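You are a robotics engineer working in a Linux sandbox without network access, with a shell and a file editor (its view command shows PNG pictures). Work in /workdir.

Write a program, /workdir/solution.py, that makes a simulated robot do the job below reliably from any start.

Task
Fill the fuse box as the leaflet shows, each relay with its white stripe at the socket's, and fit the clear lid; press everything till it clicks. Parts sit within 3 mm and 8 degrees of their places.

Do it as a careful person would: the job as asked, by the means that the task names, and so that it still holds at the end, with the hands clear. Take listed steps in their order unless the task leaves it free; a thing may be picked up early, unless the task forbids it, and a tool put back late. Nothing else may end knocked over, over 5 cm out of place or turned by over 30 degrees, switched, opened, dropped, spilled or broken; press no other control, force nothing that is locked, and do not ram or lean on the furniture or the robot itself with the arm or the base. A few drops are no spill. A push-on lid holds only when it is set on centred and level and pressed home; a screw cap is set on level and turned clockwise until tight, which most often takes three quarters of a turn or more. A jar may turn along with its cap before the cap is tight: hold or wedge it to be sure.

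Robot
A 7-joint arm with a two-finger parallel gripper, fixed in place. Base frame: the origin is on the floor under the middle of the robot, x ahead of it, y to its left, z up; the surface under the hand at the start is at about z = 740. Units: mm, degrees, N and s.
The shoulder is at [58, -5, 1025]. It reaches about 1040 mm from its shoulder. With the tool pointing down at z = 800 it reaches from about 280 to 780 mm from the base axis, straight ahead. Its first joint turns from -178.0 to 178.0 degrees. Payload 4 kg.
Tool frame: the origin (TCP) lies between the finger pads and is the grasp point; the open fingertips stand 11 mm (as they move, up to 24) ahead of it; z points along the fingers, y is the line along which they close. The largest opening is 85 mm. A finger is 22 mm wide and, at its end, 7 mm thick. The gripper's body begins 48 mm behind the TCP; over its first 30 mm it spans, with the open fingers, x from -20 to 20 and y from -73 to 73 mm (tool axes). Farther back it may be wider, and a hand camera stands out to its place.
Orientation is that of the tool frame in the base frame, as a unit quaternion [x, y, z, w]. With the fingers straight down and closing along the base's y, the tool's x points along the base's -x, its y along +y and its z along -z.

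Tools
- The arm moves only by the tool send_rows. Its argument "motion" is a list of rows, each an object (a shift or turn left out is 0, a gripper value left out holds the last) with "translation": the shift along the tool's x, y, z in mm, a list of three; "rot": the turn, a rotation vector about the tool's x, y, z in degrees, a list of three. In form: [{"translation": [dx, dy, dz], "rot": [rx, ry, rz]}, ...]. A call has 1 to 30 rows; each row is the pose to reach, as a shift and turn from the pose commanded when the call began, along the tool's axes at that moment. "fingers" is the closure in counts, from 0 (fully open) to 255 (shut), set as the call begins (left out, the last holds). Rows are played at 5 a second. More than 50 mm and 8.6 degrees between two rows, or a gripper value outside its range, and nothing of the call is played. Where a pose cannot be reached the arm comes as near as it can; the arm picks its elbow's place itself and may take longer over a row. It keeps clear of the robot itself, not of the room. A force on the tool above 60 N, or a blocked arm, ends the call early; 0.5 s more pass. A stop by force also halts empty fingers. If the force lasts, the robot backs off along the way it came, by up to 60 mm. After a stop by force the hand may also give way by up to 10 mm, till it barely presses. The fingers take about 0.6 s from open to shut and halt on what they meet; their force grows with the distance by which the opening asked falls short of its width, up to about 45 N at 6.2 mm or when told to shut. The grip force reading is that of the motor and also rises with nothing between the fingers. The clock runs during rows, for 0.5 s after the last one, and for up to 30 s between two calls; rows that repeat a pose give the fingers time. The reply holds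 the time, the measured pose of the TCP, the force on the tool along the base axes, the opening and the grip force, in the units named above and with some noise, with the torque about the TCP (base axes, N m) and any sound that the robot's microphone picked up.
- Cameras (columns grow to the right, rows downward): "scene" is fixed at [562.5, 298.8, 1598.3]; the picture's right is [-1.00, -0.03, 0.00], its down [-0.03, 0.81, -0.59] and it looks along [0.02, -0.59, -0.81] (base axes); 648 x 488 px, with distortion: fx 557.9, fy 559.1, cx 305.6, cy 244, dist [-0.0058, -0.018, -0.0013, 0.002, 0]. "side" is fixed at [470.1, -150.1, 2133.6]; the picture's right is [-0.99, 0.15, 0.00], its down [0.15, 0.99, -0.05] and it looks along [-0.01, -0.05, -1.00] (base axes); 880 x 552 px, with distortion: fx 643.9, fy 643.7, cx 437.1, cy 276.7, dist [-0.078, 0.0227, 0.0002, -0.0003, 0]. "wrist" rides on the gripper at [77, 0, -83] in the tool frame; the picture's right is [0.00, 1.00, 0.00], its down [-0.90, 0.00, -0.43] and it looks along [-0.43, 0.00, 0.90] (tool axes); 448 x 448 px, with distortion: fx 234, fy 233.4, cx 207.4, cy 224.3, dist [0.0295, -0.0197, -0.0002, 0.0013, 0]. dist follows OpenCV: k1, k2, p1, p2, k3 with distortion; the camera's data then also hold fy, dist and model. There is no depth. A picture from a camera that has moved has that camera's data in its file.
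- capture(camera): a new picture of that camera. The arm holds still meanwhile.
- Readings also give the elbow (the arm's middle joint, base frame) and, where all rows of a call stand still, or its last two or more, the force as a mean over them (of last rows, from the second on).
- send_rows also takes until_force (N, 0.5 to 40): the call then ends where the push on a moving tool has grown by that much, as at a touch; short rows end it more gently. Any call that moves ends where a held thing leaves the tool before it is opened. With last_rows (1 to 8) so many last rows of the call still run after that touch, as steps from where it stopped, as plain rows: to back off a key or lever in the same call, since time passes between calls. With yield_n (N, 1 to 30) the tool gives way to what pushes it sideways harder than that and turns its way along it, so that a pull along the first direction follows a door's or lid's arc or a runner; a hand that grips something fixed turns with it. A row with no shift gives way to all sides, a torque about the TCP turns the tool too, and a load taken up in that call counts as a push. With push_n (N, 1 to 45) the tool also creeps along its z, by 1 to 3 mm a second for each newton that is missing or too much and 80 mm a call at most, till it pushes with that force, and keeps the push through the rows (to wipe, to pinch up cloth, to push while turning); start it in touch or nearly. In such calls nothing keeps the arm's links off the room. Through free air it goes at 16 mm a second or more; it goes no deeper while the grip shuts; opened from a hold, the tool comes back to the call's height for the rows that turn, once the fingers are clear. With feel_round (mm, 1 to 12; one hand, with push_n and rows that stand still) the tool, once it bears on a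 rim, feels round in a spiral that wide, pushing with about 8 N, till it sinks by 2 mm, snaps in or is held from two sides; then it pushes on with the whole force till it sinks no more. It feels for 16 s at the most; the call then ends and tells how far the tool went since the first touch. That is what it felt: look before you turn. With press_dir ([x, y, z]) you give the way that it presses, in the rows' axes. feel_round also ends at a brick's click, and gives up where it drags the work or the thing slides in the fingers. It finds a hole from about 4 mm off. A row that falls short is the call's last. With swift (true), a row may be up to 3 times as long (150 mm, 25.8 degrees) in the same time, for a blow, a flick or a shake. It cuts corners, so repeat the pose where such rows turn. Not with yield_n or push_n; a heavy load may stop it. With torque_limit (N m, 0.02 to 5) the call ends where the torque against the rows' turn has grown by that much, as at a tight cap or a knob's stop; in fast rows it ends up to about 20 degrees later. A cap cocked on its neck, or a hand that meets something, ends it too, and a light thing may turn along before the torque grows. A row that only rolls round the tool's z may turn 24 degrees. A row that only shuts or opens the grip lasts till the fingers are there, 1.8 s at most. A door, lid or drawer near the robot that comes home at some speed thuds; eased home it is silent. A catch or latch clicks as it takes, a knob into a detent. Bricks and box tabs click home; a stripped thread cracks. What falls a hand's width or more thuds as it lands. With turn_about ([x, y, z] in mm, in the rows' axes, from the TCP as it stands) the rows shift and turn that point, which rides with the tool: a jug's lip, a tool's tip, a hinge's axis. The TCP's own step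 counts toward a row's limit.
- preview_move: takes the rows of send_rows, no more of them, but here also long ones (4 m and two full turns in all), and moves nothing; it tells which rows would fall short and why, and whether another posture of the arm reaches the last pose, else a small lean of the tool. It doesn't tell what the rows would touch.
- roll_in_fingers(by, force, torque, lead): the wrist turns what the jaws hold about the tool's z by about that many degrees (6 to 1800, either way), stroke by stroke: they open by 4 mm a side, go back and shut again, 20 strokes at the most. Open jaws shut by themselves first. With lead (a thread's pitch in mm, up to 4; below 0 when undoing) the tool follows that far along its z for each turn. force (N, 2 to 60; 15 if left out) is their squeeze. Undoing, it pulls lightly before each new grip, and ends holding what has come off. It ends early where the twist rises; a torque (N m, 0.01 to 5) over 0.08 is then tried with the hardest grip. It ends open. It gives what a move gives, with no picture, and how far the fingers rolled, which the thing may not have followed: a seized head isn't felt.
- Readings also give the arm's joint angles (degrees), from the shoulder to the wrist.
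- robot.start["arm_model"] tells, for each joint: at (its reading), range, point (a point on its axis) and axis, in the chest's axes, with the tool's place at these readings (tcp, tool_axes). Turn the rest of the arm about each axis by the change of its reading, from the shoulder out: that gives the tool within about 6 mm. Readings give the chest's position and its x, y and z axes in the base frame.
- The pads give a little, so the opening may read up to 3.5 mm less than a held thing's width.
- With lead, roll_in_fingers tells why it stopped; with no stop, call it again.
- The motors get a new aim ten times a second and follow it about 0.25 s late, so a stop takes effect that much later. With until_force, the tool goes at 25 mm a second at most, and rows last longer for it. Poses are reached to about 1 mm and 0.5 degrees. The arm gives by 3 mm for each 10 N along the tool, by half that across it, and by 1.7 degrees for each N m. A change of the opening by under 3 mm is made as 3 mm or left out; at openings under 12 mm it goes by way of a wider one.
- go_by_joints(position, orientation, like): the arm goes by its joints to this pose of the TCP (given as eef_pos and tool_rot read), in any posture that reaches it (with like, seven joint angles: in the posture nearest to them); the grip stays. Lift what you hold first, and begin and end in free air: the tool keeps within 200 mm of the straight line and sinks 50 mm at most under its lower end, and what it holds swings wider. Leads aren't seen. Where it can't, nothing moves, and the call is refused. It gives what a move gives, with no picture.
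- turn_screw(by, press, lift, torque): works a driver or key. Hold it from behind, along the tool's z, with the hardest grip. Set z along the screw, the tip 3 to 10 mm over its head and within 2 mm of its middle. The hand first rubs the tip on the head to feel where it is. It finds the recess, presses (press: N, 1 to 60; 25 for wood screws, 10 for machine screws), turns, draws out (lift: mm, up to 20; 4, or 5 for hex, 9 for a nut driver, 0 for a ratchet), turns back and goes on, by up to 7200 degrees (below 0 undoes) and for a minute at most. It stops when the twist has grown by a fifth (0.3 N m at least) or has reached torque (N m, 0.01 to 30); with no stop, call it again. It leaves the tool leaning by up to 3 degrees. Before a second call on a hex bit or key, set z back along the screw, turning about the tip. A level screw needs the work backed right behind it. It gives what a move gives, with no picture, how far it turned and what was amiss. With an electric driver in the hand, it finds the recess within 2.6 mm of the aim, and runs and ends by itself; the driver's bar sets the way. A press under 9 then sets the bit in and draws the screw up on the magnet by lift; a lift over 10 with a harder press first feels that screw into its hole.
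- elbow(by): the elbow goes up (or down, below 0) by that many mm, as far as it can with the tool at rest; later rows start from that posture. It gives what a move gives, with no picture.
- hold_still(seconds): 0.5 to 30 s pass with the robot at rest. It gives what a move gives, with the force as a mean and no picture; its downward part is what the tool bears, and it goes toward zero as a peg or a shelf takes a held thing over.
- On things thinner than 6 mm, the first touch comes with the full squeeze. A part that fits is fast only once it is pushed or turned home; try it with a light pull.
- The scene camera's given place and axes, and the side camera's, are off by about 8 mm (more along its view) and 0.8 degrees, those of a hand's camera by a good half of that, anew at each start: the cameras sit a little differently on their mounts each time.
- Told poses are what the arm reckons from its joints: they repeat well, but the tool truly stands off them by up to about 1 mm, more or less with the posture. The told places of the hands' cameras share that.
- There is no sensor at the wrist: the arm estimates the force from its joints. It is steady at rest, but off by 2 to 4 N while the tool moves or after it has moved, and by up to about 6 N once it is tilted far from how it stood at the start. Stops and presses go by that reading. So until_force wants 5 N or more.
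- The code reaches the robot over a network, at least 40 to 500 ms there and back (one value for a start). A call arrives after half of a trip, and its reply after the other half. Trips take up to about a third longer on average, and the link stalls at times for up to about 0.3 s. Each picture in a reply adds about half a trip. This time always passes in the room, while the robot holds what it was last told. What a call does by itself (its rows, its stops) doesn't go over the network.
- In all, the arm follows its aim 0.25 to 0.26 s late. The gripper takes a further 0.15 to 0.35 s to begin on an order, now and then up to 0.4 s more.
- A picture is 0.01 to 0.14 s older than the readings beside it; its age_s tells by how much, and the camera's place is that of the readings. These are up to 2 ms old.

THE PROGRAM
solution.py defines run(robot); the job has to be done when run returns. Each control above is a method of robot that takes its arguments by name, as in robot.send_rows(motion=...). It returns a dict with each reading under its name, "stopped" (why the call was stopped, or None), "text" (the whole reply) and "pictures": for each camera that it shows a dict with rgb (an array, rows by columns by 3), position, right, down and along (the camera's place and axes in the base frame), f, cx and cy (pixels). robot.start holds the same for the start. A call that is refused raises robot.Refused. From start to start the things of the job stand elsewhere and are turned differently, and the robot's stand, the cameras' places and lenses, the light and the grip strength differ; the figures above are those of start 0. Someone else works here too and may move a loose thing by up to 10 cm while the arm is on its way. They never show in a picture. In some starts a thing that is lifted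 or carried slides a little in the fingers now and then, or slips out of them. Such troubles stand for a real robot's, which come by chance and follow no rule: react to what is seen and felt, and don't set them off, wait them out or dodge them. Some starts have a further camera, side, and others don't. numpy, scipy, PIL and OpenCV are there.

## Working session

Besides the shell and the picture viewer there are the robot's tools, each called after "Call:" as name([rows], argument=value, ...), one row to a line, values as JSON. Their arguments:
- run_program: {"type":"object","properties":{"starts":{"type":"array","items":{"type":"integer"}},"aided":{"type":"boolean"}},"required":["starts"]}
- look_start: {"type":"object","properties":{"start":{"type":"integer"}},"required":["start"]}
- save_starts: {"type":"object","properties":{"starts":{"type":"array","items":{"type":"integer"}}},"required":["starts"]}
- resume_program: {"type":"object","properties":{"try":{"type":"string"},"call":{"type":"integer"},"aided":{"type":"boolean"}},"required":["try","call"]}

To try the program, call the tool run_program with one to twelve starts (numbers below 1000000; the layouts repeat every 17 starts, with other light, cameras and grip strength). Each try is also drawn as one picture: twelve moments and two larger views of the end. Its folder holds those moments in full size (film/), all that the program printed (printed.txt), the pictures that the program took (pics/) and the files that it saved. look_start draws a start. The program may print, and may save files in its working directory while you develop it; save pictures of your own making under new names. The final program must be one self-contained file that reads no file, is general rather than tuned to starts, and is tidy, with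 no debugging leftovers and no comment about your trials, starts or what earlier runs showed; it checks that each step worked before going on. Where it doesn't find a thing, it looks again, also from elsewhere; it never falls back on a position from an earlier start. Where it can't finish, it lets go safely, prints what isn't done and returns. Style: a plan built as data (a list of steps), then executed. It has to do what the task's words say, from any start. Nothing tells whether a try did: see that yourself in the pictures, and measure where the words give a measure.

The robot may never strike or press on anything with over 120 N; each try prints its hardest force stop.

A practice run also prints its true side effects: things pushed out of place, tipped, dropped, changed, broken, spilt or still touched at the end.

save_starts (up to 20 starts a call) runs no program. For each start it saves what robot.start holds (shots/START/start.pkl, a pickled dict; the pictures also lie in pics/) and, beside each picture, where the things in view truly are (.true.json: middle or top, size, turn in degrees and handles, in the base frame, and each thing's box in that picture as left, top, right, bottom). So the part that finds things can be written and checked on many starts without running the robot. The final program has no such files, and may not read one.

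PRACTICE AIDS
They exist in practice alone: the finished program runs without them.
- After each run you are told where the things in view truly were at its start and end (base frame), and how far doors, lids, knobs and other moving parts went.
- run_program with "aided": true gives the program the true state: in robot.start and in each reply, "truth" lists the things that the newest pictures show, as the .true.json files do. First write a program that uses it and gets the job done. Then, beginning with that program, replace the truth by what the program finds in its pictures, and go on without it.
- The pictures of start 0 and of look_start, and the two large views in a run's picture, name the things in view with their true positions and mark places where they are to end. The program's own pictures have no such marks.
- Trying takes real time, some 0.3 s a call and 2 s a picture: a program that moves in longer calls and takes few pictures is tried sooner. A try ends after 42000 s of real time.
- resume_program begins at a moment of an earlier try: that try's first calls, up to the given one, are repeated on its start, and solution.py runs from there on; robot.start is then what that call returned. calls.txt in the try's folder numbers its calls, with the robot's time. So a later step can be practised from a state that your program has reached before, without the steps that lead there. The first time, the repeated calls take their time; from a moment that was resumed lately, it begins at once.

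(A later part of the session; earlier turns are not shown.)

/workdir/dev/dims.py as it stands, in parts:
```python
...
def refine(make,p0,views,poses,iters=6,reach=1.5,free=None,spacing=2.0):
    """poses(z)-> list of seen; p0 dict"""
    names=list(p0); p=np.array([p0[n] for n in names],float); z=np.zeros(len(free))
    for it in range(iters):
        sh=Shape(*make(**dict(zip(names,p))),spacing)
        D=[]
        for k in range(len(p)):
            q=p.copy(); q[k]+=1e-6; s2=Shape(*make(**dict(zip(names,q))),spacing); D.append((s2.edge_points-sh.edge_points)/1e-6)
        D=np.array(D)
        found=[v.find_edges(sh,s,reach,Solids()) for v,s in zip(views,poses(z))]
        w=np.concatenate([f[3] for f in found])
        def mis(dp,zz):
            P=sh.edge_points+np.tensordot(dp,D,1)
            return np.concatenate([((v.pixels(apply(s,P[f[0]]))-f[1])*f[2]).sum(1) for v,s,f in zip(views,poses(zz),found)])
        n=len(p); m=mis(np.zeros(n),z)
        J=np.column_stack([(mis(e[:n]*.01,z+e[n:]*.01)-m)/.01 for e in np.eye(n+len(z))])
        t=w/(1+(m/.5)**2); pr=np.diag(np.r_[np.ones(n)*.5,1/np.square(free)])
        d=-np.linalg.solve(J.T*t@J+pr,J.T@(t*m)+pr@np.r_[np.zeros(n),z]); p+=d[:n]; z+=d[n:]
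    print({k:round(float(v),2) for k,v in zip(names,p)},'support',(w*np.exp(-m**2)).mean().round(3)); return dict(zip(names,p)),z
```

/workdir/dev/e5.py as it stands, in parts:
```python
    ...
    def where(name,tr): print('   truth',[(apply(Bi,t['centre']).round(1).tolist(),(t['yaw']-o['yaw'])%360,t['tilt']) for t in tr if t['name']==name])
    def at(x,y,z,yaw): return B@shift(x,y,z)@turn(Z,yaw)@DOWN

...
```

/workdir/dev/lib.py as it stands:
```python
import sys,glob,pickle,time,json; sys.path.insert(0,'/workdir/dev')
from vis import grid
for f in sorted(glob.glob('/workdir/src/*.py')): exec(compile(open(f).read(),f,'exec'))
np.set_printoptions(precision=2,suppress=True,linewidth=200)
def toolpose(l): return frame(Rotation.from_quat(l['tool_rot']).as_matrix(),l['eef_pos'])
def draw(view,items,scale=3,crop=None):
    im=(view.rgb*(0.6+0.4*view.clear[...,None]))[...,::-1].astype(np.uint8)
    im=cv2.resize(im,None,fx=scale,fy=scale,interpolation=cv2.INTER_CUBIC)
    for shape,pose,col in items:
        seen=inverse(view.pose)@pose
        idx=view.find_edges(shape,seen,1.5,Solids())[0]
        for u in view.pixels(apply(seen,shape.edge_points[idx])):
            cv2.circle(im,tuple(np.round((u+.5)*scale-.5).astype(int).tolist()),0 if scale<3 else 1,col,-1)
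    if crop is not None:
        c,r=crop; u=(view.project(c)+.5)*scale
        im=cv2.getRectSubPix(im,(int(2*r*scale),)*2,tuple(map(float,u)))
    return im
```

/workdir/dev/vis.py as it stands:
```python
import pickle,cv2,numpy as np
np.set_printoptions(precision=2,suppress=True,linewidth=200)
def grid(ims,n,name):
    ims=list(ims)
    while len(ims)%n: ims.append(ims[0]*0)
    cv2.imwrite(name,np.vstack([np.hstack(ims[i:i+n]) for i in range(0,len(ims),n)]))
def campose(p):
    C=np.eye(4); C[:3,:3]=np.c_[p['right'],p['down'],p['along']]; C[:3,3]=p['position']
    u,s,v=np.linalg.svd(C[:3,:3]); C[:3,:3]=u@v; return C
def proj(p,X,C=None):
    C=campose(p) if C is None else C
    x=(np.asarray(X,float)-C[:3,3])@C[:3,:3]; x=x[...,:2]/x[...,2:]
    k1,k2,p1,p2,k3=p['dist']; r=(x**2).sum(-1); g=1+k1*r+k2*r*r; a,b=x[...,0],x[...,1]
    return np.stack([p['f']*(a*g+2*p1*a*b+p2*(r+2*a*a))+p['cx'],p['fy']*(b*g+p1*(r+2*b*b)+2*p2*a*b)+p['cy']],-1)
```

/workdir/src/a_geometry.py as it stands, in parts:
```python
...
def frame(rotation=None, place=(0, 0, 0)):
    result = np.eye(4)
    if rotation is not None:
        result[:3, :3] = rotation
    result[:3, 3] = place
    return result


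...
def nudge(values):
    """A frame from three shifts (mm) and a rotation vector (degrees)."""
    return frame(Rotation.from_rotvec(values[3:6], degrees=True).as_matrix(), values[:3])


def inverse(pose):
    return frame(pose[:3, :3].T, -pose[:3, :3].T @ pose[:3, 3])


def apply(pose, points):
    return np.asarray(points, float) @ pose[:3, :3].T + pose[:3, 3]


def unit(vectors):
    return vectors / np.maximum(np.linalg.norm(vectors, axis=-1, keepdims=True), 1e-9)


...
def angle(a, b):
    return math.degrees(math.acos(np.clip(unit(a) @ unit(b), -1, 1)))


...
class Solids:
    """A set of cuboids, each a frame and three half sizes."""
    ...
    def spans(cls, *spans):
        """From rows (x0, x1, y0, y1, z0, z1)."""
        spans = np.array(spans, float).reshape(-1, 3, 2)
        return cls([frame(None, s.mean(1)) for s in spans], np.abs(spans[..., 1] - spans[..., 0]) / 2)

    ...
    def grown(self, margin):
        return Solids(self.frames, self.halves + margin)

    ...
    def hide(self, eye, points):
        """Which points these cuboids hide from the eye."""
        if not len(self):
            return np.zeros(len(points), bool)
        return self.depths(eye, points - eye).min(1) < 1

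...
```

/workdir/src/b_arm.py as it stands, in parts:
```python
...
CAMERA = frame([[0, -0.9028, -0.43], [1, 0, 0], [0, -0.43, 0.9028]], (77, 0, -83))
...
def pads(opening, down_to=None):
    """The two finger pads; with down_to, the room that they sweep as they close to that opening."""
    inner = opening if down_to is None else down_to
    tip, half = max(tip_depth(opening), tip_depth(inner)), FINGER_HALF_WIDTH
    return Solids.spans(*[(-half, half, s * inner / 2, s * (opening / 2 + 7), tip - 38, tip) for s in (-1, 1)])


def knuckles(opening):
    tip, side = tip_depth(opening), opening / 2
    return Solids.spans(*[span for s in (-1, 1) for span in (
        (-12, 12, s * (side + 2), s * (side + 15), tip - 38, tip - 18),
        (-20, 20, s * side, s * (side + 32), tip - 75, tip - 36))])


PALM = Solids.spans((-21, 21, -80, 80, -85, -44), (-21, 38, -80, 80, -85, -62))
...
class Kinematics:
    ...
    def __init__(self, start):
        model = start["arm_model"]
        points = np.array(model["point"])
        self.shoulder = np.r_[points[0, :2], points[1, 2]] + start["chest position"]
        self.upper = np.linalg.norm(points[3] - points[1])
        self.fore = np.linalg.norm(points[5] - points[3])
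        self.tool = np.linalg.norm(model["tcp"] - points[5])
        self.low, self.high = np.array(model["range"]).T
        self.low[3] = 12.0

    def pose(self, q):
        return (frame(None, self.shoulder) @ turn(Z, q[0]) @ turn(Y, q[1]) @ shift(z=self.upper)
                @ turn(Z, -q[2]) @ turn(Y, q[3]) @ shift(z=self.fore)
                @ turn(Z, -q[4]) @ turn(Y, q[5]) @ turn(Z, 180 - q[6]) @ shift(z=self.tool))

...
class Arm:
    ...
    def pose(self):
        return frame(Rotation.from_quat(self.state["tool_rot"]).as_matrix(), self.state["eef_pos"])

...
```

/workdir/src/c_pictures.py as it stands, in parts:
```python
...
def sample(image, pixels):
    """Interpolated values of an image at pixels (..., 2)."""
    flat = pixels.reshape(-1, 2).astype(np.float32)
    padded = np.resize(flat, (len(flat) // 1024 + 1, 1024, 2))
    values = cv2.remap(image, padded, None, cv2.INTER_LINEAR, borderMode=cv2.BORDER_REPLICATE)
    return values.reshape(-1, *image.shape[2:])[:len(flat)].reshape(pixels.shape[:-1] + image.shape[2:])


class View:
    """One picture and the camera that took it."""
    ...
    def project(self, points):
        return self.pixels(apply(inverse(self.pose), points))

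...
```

```bash
cd /workdir; cat > dev/t.py <<'E'
from lib import *
ims=[]
for s in (5,6,10,11,13,14,15):
    B,th,log=pickle.load(open(f'data/{s}.pkl','rb'))
    G=np.array([(x,y,0) for x in range(-340,341,10) for y in range(-150,121,10) if not(abs(x)<125 and abs(y)<90) and not (x<-100 and y>-60)],float)
    out=[]
    for l in log[:13]:
        v=View(l['pictures']['wrist'],l['opening']); u=v.project(apply(B,G)); ok=sample(v.clear,u)>.99
        c=np.median(sample(v.rgb,u[ok]),0); L=np.log(c+8); out.append((c[1],L[0]-L[1],L[2]-L[1]))
    out=np.array(out); print(s,out[:,0].round(),out[:,1:].mean(0),out[:,1:].std(0).round(3))
    ref=out[:6,1:].mean(0)
    for l in (log[6],log[11]):
        v=View(l['pictures']['wrist'],l['opening']); L=np.log(cv2.GaussianBlur(v.rgb,(0,0),.8)+8)
        a=L[...,0]-L[...,1]-ref[0]; b=L[...,2]-L[...,1]-ref[1]
        g=np.clip(128+(b*.88-a*.47)*600,0,255).astype(np.uint8)
        ims+= [v.rgb[:300,:,::-1].astype(np.uint8),cv2.cvtColor(g[:300],cv2.COLOR_GRAY2BGR)]
grid(ims,4,'v/a.png')
E
python dev/t.py
```

```text
5 [175. 196. 201. 197. 202. 203. 190. 205. 210. 191. 212. 220. 195.] [ 0.1  -0.21] [0. 0.]
6 [161. 167. 181. 177. 169. 186. 179. 189. 187. 176. 185. 176. 177.] [ 0.09 -0.17] [0.   0.01]
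10 [144. 128. 142. 129. 146. 156. 141. 141. 143. 146. 142. 151. 142.] [ 0.1  -0.16] [0.   0.01]
11 [143. 143. 148. 162. 151. 166. 149. 168. 161. 151. 160. 153. 162.] [ 0.09 -0.14] [0.   0.01]
13 [151. 151. 154. 169. 152. 162. 169. 158. 155. 148. 167. 166. 173.] [ 0.07 -0.16] [0.   0.01]
14 [158. 155. 148. 145. 152. 170. 149. 160. 158. 156. 182. 174. 137.] [ 0.04 -0.14] [0.01 0.01]
15 [145. 142. 154. 156. 133. 155. 167. 156. 143. 148. 171. 160. 161.] [ 0.07 -0.15] [0.01 0.01]
```

View /workdir/v/a.png

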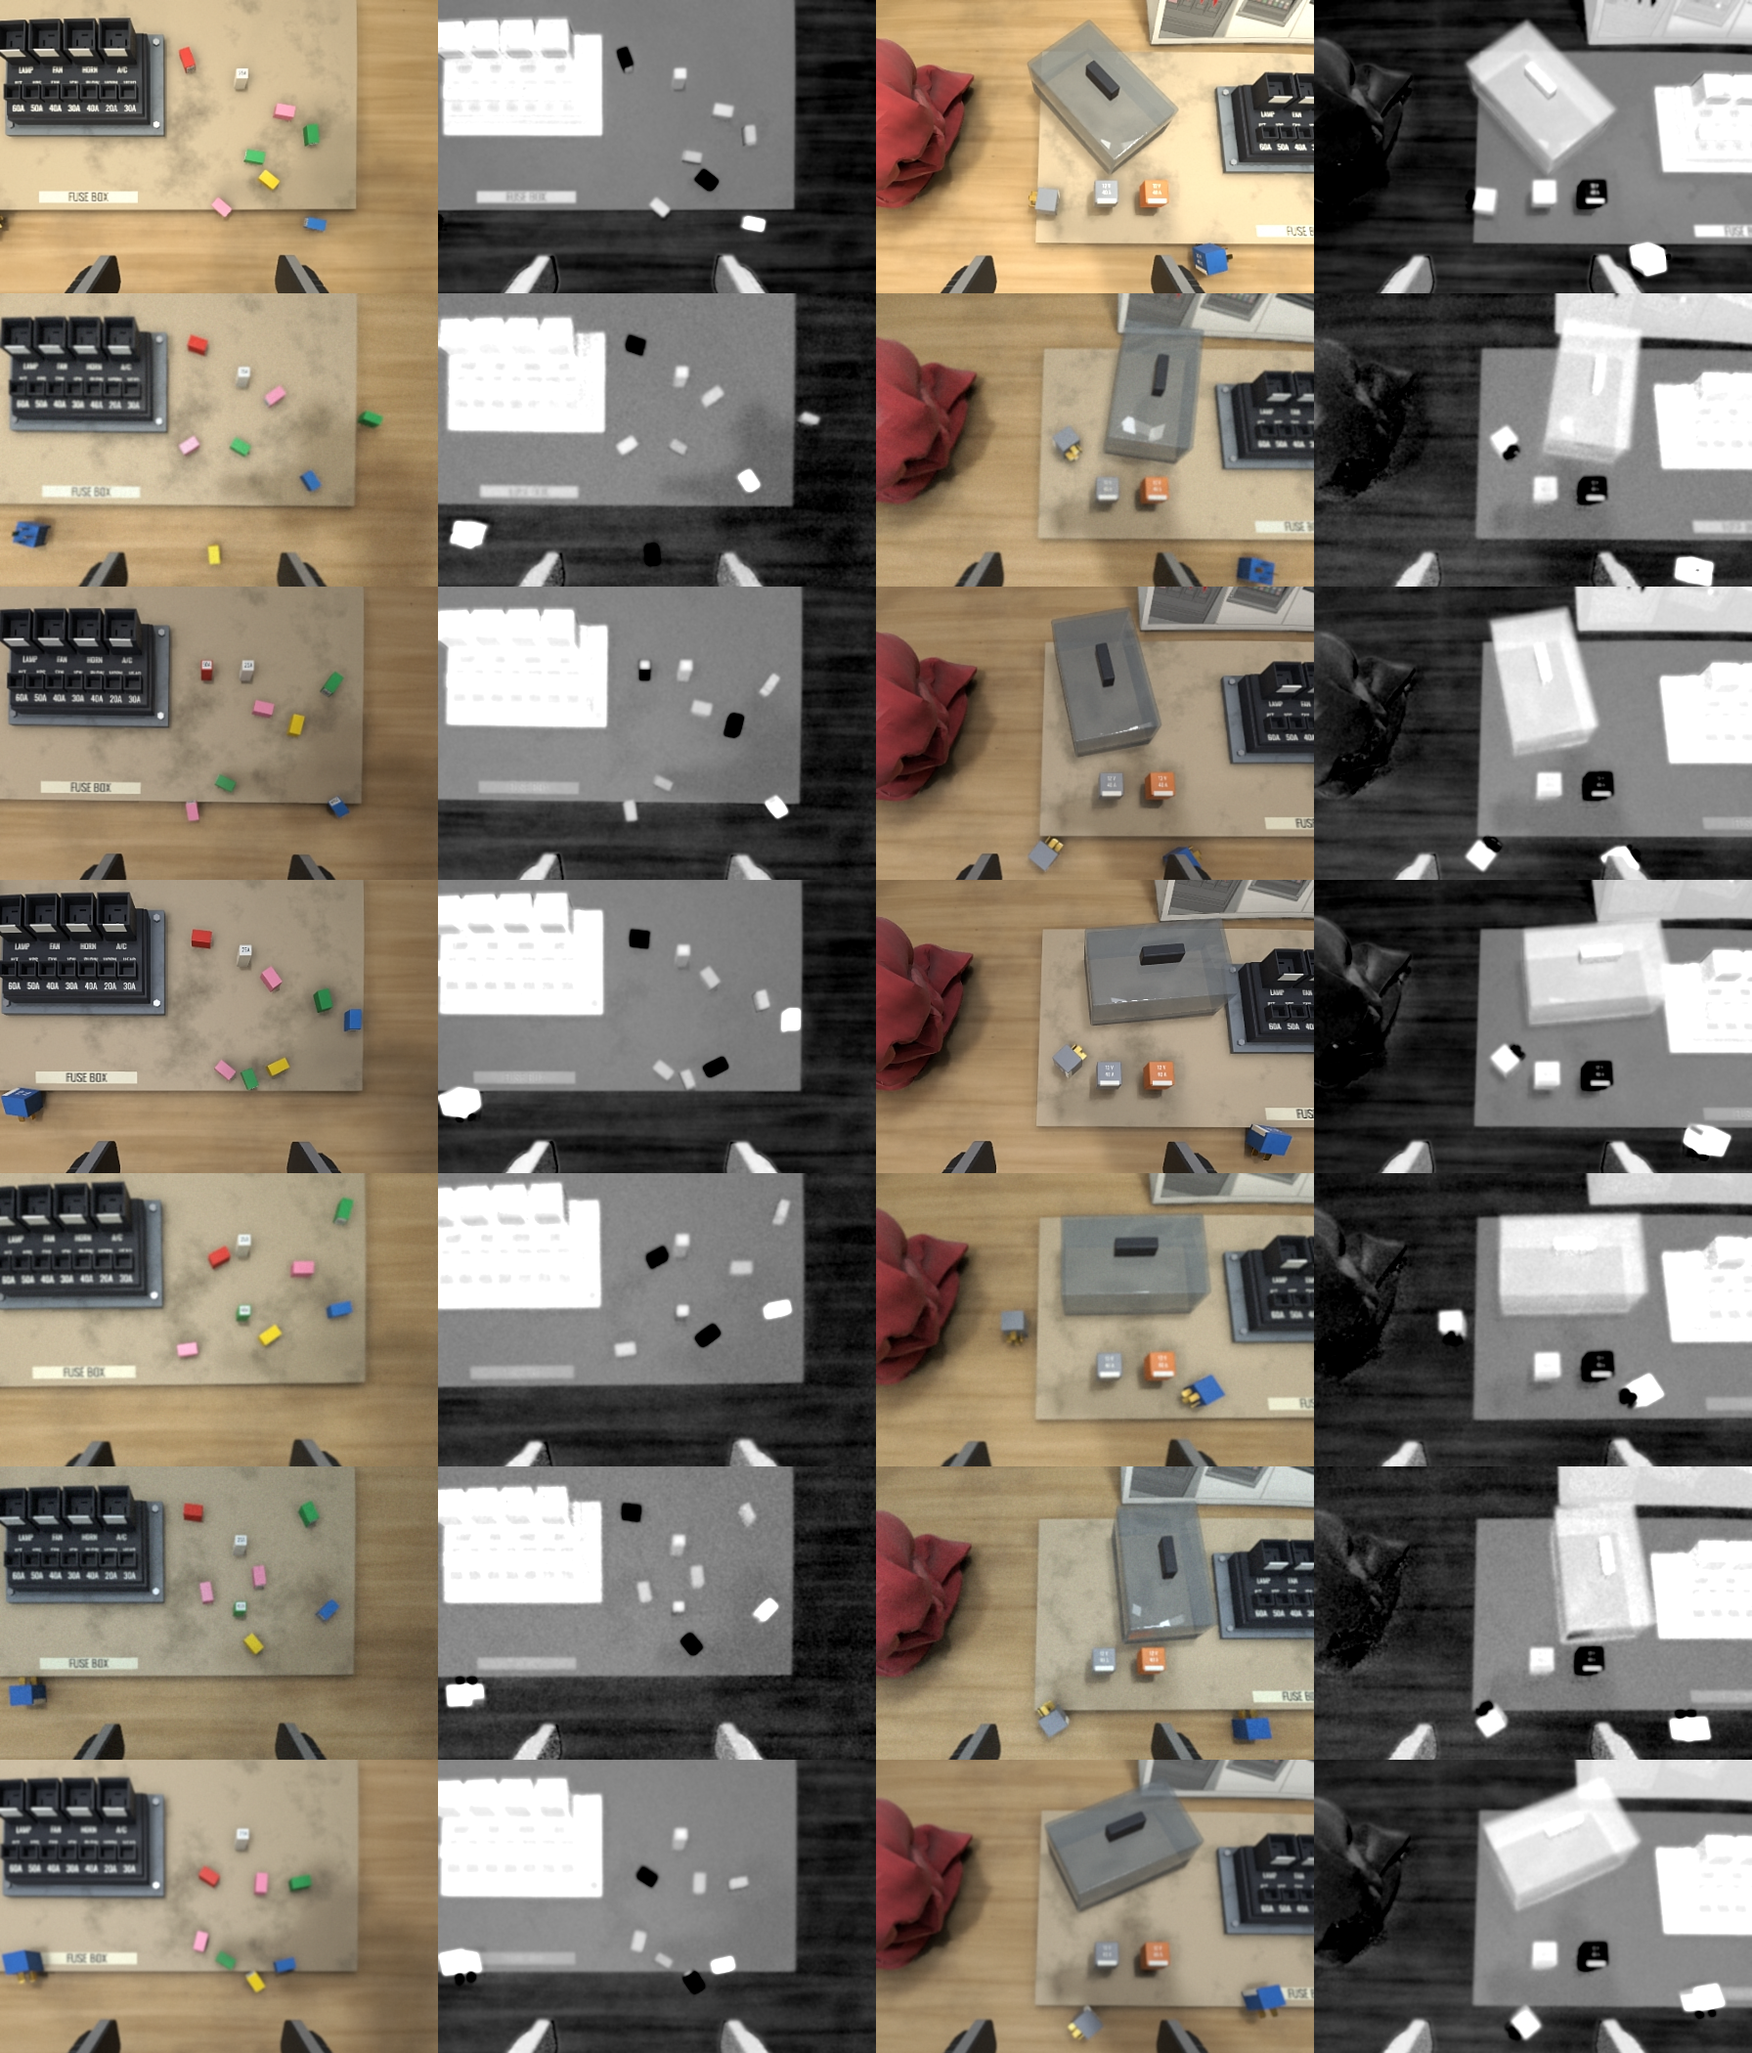

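```bash
cd /workdir; cat > src/c_pictures.py <<'E'


# ---------------------------------------------------------------- pictures

# Each paint's tint, as log(red / green) and log(blue / green), less that of the board.
TINTS = {"red": (0.95, 0.03), "pink": (0.35, 0.30), "blue": (-0.60, 0.60), "green": (-0.85, -0.34),
         "yellow": (0.04, -1.0), "orange": (0.48, -0.65), "grey": (-0.10, 0.18)}


def sample(image, pixels):
    """Interpolated values of an image at pixels (..., 2)."""
    flat = pixels.reshape(-1, 2).astype(np.float32)
    padded = np.resize(flat, (len(flat) // 1024 + 1, 1024, 2))
    values = cv2.remap(image, padded, None, cv2.INTER_LINEAR, borderMode=cv2.BORDER_REPLICATE)
    return values.reshape(-1, *image.shape[2:])[:len(flat)].reshape(pixels.shape[:-1] + image.shape[2:])


def ramp(values, low, high):
    return np.clip((values - low) / (high - low), 0, 1)


def tint(rgb):
    logs = np.log(rgb + 8)
    return logs[..., ::2] - logs[..., 1:2]


class View:
    """One picture and the camera that took it."""

    def __init__(self, picture, board_tint=None):
        self.rgb = np.asarray(picture["rgb"], np.float32)
        self.focal = np.array([picture["f"], picture.get("fy", picture["f"])])
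        self.centre = np.array([picture["cx"], picture["cy"]])
        self.dist = np.array(picture.get("dist", np.zeros(5)), float)
        axes = np.column_stack([picture["right"], picture["down"], picture["along"]])
        self.pose = frame(Rotation.from_matrix(axes).as_matrix(), picture["position"])
        self.board_tint = board_tint
        self.clear = np.zeros(self.rgb.shape[:2], np.float32)
        self.clear[3:-3, 3:-3] = 1
        self.paints = {}

    @property
    def eye(self):
        return self.pose[:3, 3]

    def pixels(self, points):
        """Where points, given in the camera's frame, lie in the picture."""
        depth = np.maximum(points[..., 2], 1.0)
        x, y = np.clip(points[..., 0] / depth, -1.3, 1.3), np.clip(points[..., 1] / depth, -1.3, 1.3)
        k1, k2, p1, p2, k3 = self.dist
        r = x * x + y * y
        gain = 1 + r * (k1 + r * (k2 + r * k3))
        return np.stack([x * gain + 2 * p1 * x * y + p2 * (r + 2 * x * x),
                         y * gain + 2 * p2 * x * y + p1 * (r + 2 * y * y)], -1) * self.focal + self.centre

    def project(self, points):
        return self.pixels(apply(inverse(self.pose), points))

    def cover(self, solids):
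        """Marks as hidden what lies behind these cuboids, given in the camera's frame."""
        for corners in solids.corners():
            outline = cv2.convexHull(np.round(self.pixels(corners)).astype(np.int32))
            cv2.fillConvexPoly(self.clear, outline, 0.0)

    def paint(self, colour):
        """For each pixel, from 0 to 1, how much it looks like that paint."""
        if colour not in self.paints:
            a, b = np.moveaxis(tint(cv2.GaussianBlur(self.rgb, (0, 0), 0.7)) - self.board_tint, -1, 0)
            wanted = complex(*TINTS[colour])
            ratio = (a + 1j * b) / wanted
            likeness = ramp(ratio.real, 0.3, 0.6) * ramp(np.abs(np.angle(ratio, deg=True)), 28, 18)
            if colour == "grey":
                likeness *= ramp(ratio.real, 2.2, 1.8)
            self.paints[colour] = likeness.astype(np.float32)
        return self.paints[colour]

    def find_edges(self, shape, seen, reach, colour=None, hiders=Solids()):
        """Looks across the edges of the shape, at the pose seen in the camera's frame, for the true ones.

        With a colour it looks only for the outline of that paint.
        """
        points, lines = apply(seen, shape.edge_points), shape.edge_lines @ seen[:3, :3].T
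        pixels = self.pixels(points)
        along = self.pixels(points + lines) - pixels
        solids = shape.solids.at(seen)
        usable = (sample(self.clear, pixels) > 0.99) & (np.hypot(*along.T) > 0.15)
        usable &= ~(solids.grown(-0.15) + hiders.at(seen)).hide(np.zeros(3), points)
        aside = unit(np.cross(lines, points)) * 0.3
        left, right = (solids.hide(np.zeros(3), 2 * (points + k * aside)) for k in (-1, 1))
        index = np.flatnonzero(usable & (left != right) if colour else usable)
        pixels, along = pixels[index], unit(along[index])
        across = along[:, ::-1] * (1, -1) * np.where(right[index], 1, -1)[:, None]
        steps = np.arange(-reach - 1, reach + 1.01, 0.25)
        line = pixels[:, None] + steps[:, None] * across[:, None]
        image = self.paint(colour) if colour else self.rgb
        profile = np.mean([sample(image, line + k * along[:, None]) for k in (-1.0, 0.0, 1.0)], 0)
        change = profile[:, 6:] - profile[:, :-6]
        slope = 150 * np.maximum(change, 0) if colour else np.linalg.norm(change, axis=-1)
        peak = (slope[:, 1:-1] >= slope[:, 2:]) & (slope[:, 1:-1] >= slope[:, :-2])
        merit = peak * slope[:, 1:-1] * np.exp(-(steps[4:-4] / reach) ** 2) * (sample(self.clear, line[:, 4:-4]) > 0.99)
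        row, best = np.arange(len(index)), merit.argmax(1)
        before, strength, after = (slope[row, best + k] for k in range(3))
        offset = steps[4:-4][best] + 0.125 * (after - before) / np.maximum(2 * strength - before - after, 1e-3)
        weight = (merit[row, best] > 0) * strength ** 2 / (strength ** 2 + 25 ** 2)
        return index, pixels + np.clip(offset, -reach, reach)[:, None] * across, across, weight


class Shape:
    """Cuboids and flat marks, with points along their edges."""

    def __init__(self, spans, marks=(), spacing=2.0):
        self.solids = Solids.spans(*spans)
        points, lines = [], []
        for span in np.array([*spans, *marks], float).reshape(-1, 3, 2):
            for axis, (low, high) in enumerate(span):
                count = round((high - low) / spacing)
                stations = [sorted({*limits}) for limits in span]
                stations[axis] = low + (np.arange(count) + 0.5) * (high - low) / max(count, 1)
                points += list(itertools.product(*stations))
                lines += [np.eye(3)[axis]] * (len(points) - len(lines))
        self.edge_points, self.edge_lines = np.array(points), np.array(lines)


def fit_edges(shape, views, relate, spread, passes, hiders=Solids()):
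    """Fits values x so that the shape, at the poses relate(x) in the cameras' frames, meets the pictures' edges.

    A pass is a reach in pixels and a colour or None. Returns x and the share of the edges that is borne out.
    """
    x, prior = np.zeros(len(spread)), np.diag(1 / np.square(spread))
    for reach, colour in passes:
        found = [view.find_edges(shape, seen, reach, colour, hiders) for view, seen in zip(views, relate(x))]
        weight = np.concatenate([match[3] for match in found])

        def misses(values):
            return np.concatenate([((view.pixels(apply(seen, shape.edge_points[index])) - pixels) * across).sum(1)
                                   for view, seen, (index, pixels, across, _) in zip(views, relate(values), found)])

        miss = misses(x)
        slopes = np.column_stack([(misses(x + 0.01 * step) - miss) / 0.01 for step in np.eye(len(x))])
        for _ in range(4):
            trust = weight / (1 + (miss / (0.3 * reach)) ** 2)
            step = np.linalg.solve(slopes.T * trust @ slopes + prior, slopes.T @ (trust * miss) + prior @ x)
            x, miss = x - step, miss - slopes @ step
    return x, (weight * np.exp(-miss ** 2)).sum() / max(len(weight), 20)
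E
cat >> dev/lib.py <<'E'
def handmask(op): return pads(op).grown(0.5)+knuckles(op)+PALM
def load(s):
    if s=='5b': log=[l for l in pickle.load(open('runs/004_start5/log.pkl','rb')) if l['tag']=='box']; B,th,_=pickle.load(open('data/5.pkl','rb'))
    else: B,th,log=pickle.load(open(f'data/{s}.pkl','rb'))
    views=[View(l['pictures']['wrist']) for l in log]
    off=np.mean([v.eye-(toolpose(l)@CAMERA)[:3,3] for v,l in zip(views,log)],0)
    G=np.array([(x,y,0) for x in range(-100,101,10) for y in (-120,-100,85,100)],float)
    for v,l in zip(views,log): v.pose[:3,3]-=off; v.tag=l['tag']; v.log=l; v.cover(handmask(l['opening']).at(inverse(CAMERA)))
    t=np.median(tint(sample(views[0].rgb,views[0].project(apply(B,G)))),0)
    for v in views: v.board_tint=t
    return B,th,views,off
E
sed -i 's/v.find_edges(sh,s,reach,Solids())/v.find_edges(sh,s,reach)/' dev/dims.py; sed -i 's/view.find_edges(shape,seen,1.5,Solids())/view.find_edges(shape,seen,1.5)/' dev/lib.py
cat > dev/t.py <<'E'
from dims import *
def make(px,py,pz,bx,by,bz,dx,dy,dz,rh,ry,rz,rp,fx,fy,fc,fz,fp,sh,s0,s1,sz):
    RX=np.array((-1.5,-.5,.5,1.5))*rp; FX=np.arange(-3,4)*fp
    return ([(-px,px,-py,py,0,pz),(-bx,bx,-by,by,pz,bz),(-dx,dx,-dy,dy,bz,dz)]+[(x-rh,x+rh,ry-rh,ry+rh,dz,rz) for x in RX]+[(x-fx,x+fx,fc-fy,fc+fy,dz,fz) for x in FX],
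     [m for x in RX for m in((x-sh,x+sh,s0,s1,rz,rz),(x-sh,x+sh,ry-rh,ry-rh,sz,rz))])
p0=dict(px=102,py=64,pz=6,bx=85,by=52,bz=26,dx=81,dy=48,dz=32,rh=17.1,ry=27,rz=56,rp=38,fx=9.8,fy=8.8,fc=-26,fz=42,fp=22,sh=11.2,s0=9.7,s1=11.7,sz=47)
for s in ('5b',5,6,10,11,13,14,15):
    B,th,views,off=load(s); views=[v for v in views if v.tag=='box']
    rel=lambda x:[inverse(v.pose@nudge(x[4:]))@B@nudge(np.r_[x[:3],0,0,x[3]]) for v in views]
    sp=[10,10,10,3,5,5,5,1,1,1]
    sh=Shape(*make(**p0),3); x0,su=fit_edges(sh,views,rel,sp,[(r,'grey') for r in(16,10,5,3)])
    print(s,off,x0,round(su,2))
    x,su=fit_edges(sh,views,lambda x:rel(x+x0),sp,[(r,None) for r in(2.5,2,1.5,1.5)]); x0=x0+x
    print(s,off,x0,round(su,2))
    p,z=refine(make,p0,views,lambda z:rel(z+x0),free=sp,spacing=3.1); print(x0+z)
E
python dev/t.py
```

```text
5b [ 0.91  0.87 -0.05] [ 0.44  0.75  4.9  -0.01  2.96  3.15 -7.6   0.    0.1   0.08] 0.67
5b [ 0.91  0.87 -0.05] [ 0.31  0.41  1.64 -0.05  2.74  2.14 -6.74 -0.15  0.19  0.12] 0.54
{'px': 101.74, 'py': 63.96, 'pz': 7.02, 'bx': 84.65, 'by': 51.78, 'bz': 23.59, 'dx': 81.08, 'dy': 48.24, 'dz': 29.62, 'rh': 17.04, 'ry': 26.74, 'rz': 54.71, 'rp': 37.96, 'fx': 9.83, 'fy': 8.64, 'fc': -26.07, 'fz': 39.97, 'fp': 22.0, 'sh': 11.1, 's0': 9.47, 's1': 11.38, 'sz': 45.3} support 0.61
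[ 0.31  0.54  2.91 -0.04  3.05  2.43 -6.14 -0.02  0.08  0.09]
5 [ 0.79  0.95 -0.11] [ 0.69  0.81  3.01 -0.69  3.31  2.21 -5.64 -0.02 -0.02  0.75] 0.83
5 [ 0.79  0.95 -0.11] [ 0.69  0.34  1.41 -0.74  3.37  1.8  -5.96 -0.19  0.01  0.78] 0.54
{'px': 103.07, 'py': 64.83, 'pz': 6.45, 'bx': 85.56, 'by': 52.42, 'bz': 23.63, 'dx': 82.23, 'dy': 48.57, 'dz': 31.63, 'rh': 17.21, 'ry': 26.91, 'rz': 55.57, 'rp': 38.27, 'fx': 9.98, 'fy': 9.1, 'fc': -26.64, 'fz': 41.16, 'fp': 22.17, 'sh': 11.18, 's0': 9.3, 's1': 11.54, 'sz': 50.6} support 0.628
[ 0.65  0.72  1.93 -0.67  3.48  2.18 -7.68 -0.05 -0.04  0.71]
6 [-1.37  0.88 -0.14] [  0.69  -0.61   2.33  -0.54  -0.02  -0.37 -10.8   -0.16   0.23   0.36] 0.83
6 [-1.37  0.88 -0.14] [  0.97  -0.36   0.03  -1.01   0.95  -1.15 -10.83  -0.35  -0.02   0.76] 0.39
{'px': 103.63, 'py': 65.15, 'pz': 5.82, 'bx': 85.93, 'by': 52.53, 'bz': 23.26, 'dx': 82.55, 'dy': 46.78, 'dz': 31.79, 'rh': 17.4, 'ry': 26.87, 'rz': 54.74, 'rp': 38.39, 'fx': 10.17, 'fy': 8.97, 'fc': -26.61, 'fz': 40.71, 'fp': 22.3, 'sh': 11.31, 's0': 9.33, 's1': 11.95, 'sz': 52.79} support 0.475
[  0.9    0.1    1.36  -0.72   0.64  -1.19 -13.18  -0.33   0.07   0.52]
10 [ 0.4  -1.06 -0.08] [ 0.43 -0.28  2.42 -0.3  -1.77 -1.71 -0.94  0.37 -0.04  0.04] 0.85
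10 [ 0.4  -1.06 -0.08] [ 0.45 -0.08  0.31 -0.05 -1.71 -2.14 -0.87  0.27 -0.05 -0.24] 0.49
{'px': 103.16, 'py': 64.84, 'pz': 6.05, 'bx': 85.69, 'by': 52.45, 'bz': 23.05, 'dx': 82.24, 'dy': 48.35, 'dz': 31.26, 'rh': 17.23, 'ry': 27.01, 'rz': 55.03, 'rp': 38.29, 'fx': 10.04, 'fy': 9.06, 'fc': -26.64, 'fz': 40.46, 'fp': 22.21, 'sh': 11.18, 's0': 9.61, 's1': 11.56, 'sz': 53.25} support 0.571
[ 0.51  0.23  1.58 -0.31 -1.43 -2.19 -2.63  0.29 -0.14  0.03]
11 [ 0.85  0.24 -0.07] [-0.5  -0.17  2.8  -0.19  0.56  0.85  3.22 -0.02 -0.23  0.12] 0.86
11 [ 0.85  0.24 -0.07] [-0.54 -0.47  0.53  0.01  0.39  0.56  3.2  -0.14 -0.18 -0.1 ] 0.55
{'px': 102.86, 'py': 64.57, 'pz': 6.57, 'bx': 85.47, 'by': 52.23, 'bz': 23.55, 'dx': 82.15, 'dy': 48.44, 'dz': 31.19, 'rh': 17.18, 'ry': 27.07, 'rz': 54.82, 'rp': 38.31, 'fx': 9.94, 'fy': 9.05, 'fc': -26.67, 'fz': 40.36, 'fp': 22.2, 'sh': 11.16, 's0': 9.7, 's1': 11.49, 'sz': 52.61} support 0.641
[-0.53 -0.17  1.83 -0.1   0.39  0.73  1.65 -0.05 -0.18  0.01]
13 [ 1.03 -0.88 -0.12] [-0.03 -0.6   2.87  0.08  0.91 -1.34  8.15 -0.45 -0.04  0.62] 0.85
13 [ 1.03 -0.88 -0.12] [-0.18 -0.72 -0.09  0.73  0.38 -2.23  8.59 -0.7   0.16 -0.09] 0.36
{'px': 103.85, 'py': 65.19, 'pz': 6.12, 'bx': 86.23, 'by': 52.65, 'bz': 23.19, 'dx': 82.91, 'dy': 48.96, 'dz': 30.98, 'rh': 17.45, 'ry': 27.09, 'rz': 54.78, 'rp': 38.57, 'fx': 10.25, 'fy': 9.04, 'fc': -26.62, 'fz': 40.44, 'fp': 22.45, 'sh': 11.41, 's0': 9.53, 's1': 12.02, 'sz': 53.62} support 0.444
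[-0.07 -0.27  1.43  0.3   1.11 -2.26  5.35 -0.65 -0.07  0.36]
14 [ 0.72  1.15 -0.13] [-0.52  0.75  0.46  0.4   1.36 -1.09 -7.38 -0.62  0.27 -0.06] 0.8
14 [ 0.72  1.15 -0.13] [-0.46  0.71 -1.71  0.33  1.66 -1.45 -7.62 -0.76  0.2  -0.04] 0.42
{'px': 103.49, 'py': 64.92, 'pz': 6.4, 'bx': 85.98, 'by': 52.59, 'bz': 23.1, 'dx': 82.57, 'dy': 46.83, 'dz': 31.84, 'rh': 17.32, 'ry': 26.88, 'rz': 54.86, 'rp': 38.43, 'fx': 10.19, 'fy': 8.92, 'fc': -27.09, 'fz': 40.39, 'fp': 22.34, 'sh': 11.3, 's0': 9.36, 's1': 11.72, 'sz': 52.5} support 0.49
[-0.43  1.31 -0.56  0.23  1.73 -1.45 -9.92 -0.71  0.18  0.08]
15 [-0.59 -1.06 -0.11] [-0.5  -0.48  3.13 -0.26 -0.06  0.83 -2.4  -0.09  0.55  0.12] 0.84
15 [-0.59 -1.06 -0.11] [-0.43 -0.55  0.4  -0.08  0.05 -0.16 -2.19 -0.39  0.56 -0.09] 0.34
{'px': 103.5, 'py': 65.08, 'pz': 5.64, 'bx': 85.82, 'by': 52.49, 'bz': 23.04, 'dx': 82.45, 'dy': 45.77, 'dz': 31.24, 'rh': 17.34, 'ry': 26.69, 'rz': 54.72, 'rp': 38.32, 'fx': 10.16, 'fy': 9.01, 'fc': -26.66, 'fz': 40.51, 'fp': 22.28, 'sh': 11.36, 's0': 9.26, 's1': 11.85, 'sz': 53.98} support 0.434
[-0.42  0.03  1.82 -0.14  0.29  0.32 -4.31 -0.19  0.48 -0.02]
```

```bash
cd /workdir; cat > dev/t.py <<'E'
from dims import *
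def make(px,py,pz,p0,bx,by,bz,dx,dy,dz,rh,ry,fx,fy,fc,fz,sh,s0,s1,sz):
    rp=38;fp=22;rz=56
    RX=np.array((-1.5,-.5,.5,1.5))*rp; FX=np.arange(-3,4)*fp
    return ([(-px,px,-py,py,p0,pz),(-bx,bx,-by,by,pz,bz),(-dx,dx,-dy,dy,bz,dz)]+[(x-rh,x+rh,ry-rh,ry+rh,dz,rz) for x in RX]+[(x-fx,x+fx,fc-fy,fc+fy,dz,fz) for x in FX],
     [m for x in RX for m in((x-sh,x+sh,s0,s1,rz,rz),(x-sh,x+sh,ry-rh,ry-rh,sz,rz))])
p0=dict(px=102,py=64,pz=8,p0=0,bx=85,by=52,bz=25,dx=81,dy=48,dz=31,rh=17.1,ry=27,fx=9.8,fy=8.8,fc=-26,fz=42,sh=11.2,s0=9.7,s1=11.7,sz=47)
B,th,views,off=load('5b')
x0=np.array([ 0.31,0.54,1.5,-0.04,3.05,2.43,-6.14,-0.02,0.08,0.09])
B=B@nudge(np.r_[x0[:3],0,0,x0[3]])
for v in views: v.pose=v.pose@nudge(x0[4:])
p=p0
for it in range(3):
    sh=Shape(*make(**p),2.1)
    for v in views:
        y,s=fit_edges(sh,[v],lambda x:[inverse(v.pose)@B@nudge(x)],[.3,.3,.3,.05,.05,.05],[(1.5,None)]*2); v.pose=B@inverse(nudge(y))@inverse(B)@v.pose
    p,z=refine(make,p,views,lambda z:[inverse(v.pose)@B@nudge(np.r_[z,0,0,0]) for v in views],3,free=[1,1,1],spacing=2.1); B=B@nudge(np.r_[z,0,0,0]); print(z,B[:3,3])
# side elevations
def ortho(v,o,a,b,w,h,k=8):
    g=np.stack(np.meshgrid(np.arange(w*k)/k,np.arange(h*k)/k),-1); P=np.array(o)+g[...,:1]*a+g[...,1:]*b
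    return sample(v.rgb,v.project(apply(B,P)))[...,::-1]
def best(n,pt): return sorted(views,key=lambda v:-(unit(v.eye-apply(B,pt))@(B[:3,:3]@n))/np.linalg.norm(v.eye-apply(B,pt)))[:2]
ims=[]
for o,a,n in (((-110,-64,30),X,-Y),((-110,-52,40),X,-Y),((-110,9.8,62),X,-Y)):
    for v in best(n,np.array(o)+110*a):
        im=np.clip(ortho(v,o,a,-Z,220,36)*1.3,0,255).astype(np.uint8)
        for z in range(-4,62,4):
            r=int((o[2]-z)*8); cv2.line(im,(0,r),(40,r),(0,0,255)); cv2.putText(im,str(z),(42,r+4),0,.4,(0,0,255)); cv2.line(im,(870,r),(890,r),(0,0,255))
        ims.append(im)
grid(ims,1,'v/a.png')
E
python dev/t.py
```

```text
{'px': 102.0, 'py': 64.08, 'pz': 8.07, 'p0': 0.9, 'bx': 84.86, 'by': 51.89, 'bz': 24.61, 'dx': 81.12, 'dy': 48.19, 'dz': 30.78, 'rh': 17.06, 'ry': 26.84, 'fx': 9.83, 'fy': 8.73, 'fc': -26.1, 'fz': 41.38, 'sh': 11.11, 's0': 9.58, 's1': 11.48, 'sz': 46.48} support 0.619
[0.   0.09 0.17] [ 523.98 -411.33  750.67]
{'px': 101.97, 'py': 64.07, 'pz': 8.09, 'p0': 0.97, 'bx': 84.8, 'by': 51.85, 'bz': 24.65, 'dx': 81.26, 'dy': 48.34, 'dz': 30.62, 'rh': 17.06, 'ry': 26.82, 'fx': 9.83, 'fy': 8.7, 'fc': -26.09, 'fz': 41.34, 'sh': 11.1, 's0': 9.58, 's1': 11.48, 'sz': 46.49} support 0.623
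[-0.    0.    0.02] [ 523.98 -411.33  750.69]
{'px': 101.92, 'py': 64.05, 'pz': 8.16, 'p0': 1.02, 'bx': 84.75, 'by': 51.84, 'bz': 24.7, 'dx': 81.36, 'dy': 48.39, 'dz': 30.53, 'rh': 17.06, 'ry': 26.83, 'fx': 9.83, 'fy': 8.69, 'fc': -26.07, 'fz': 41.34, 'sh': 11.1, 's0': 9.58, 's1': 11.48, 'sz': 46.5} support 0.624
[-0.   -0.01  0.  ] [ 523.98 -411.33  750.7 ]
```

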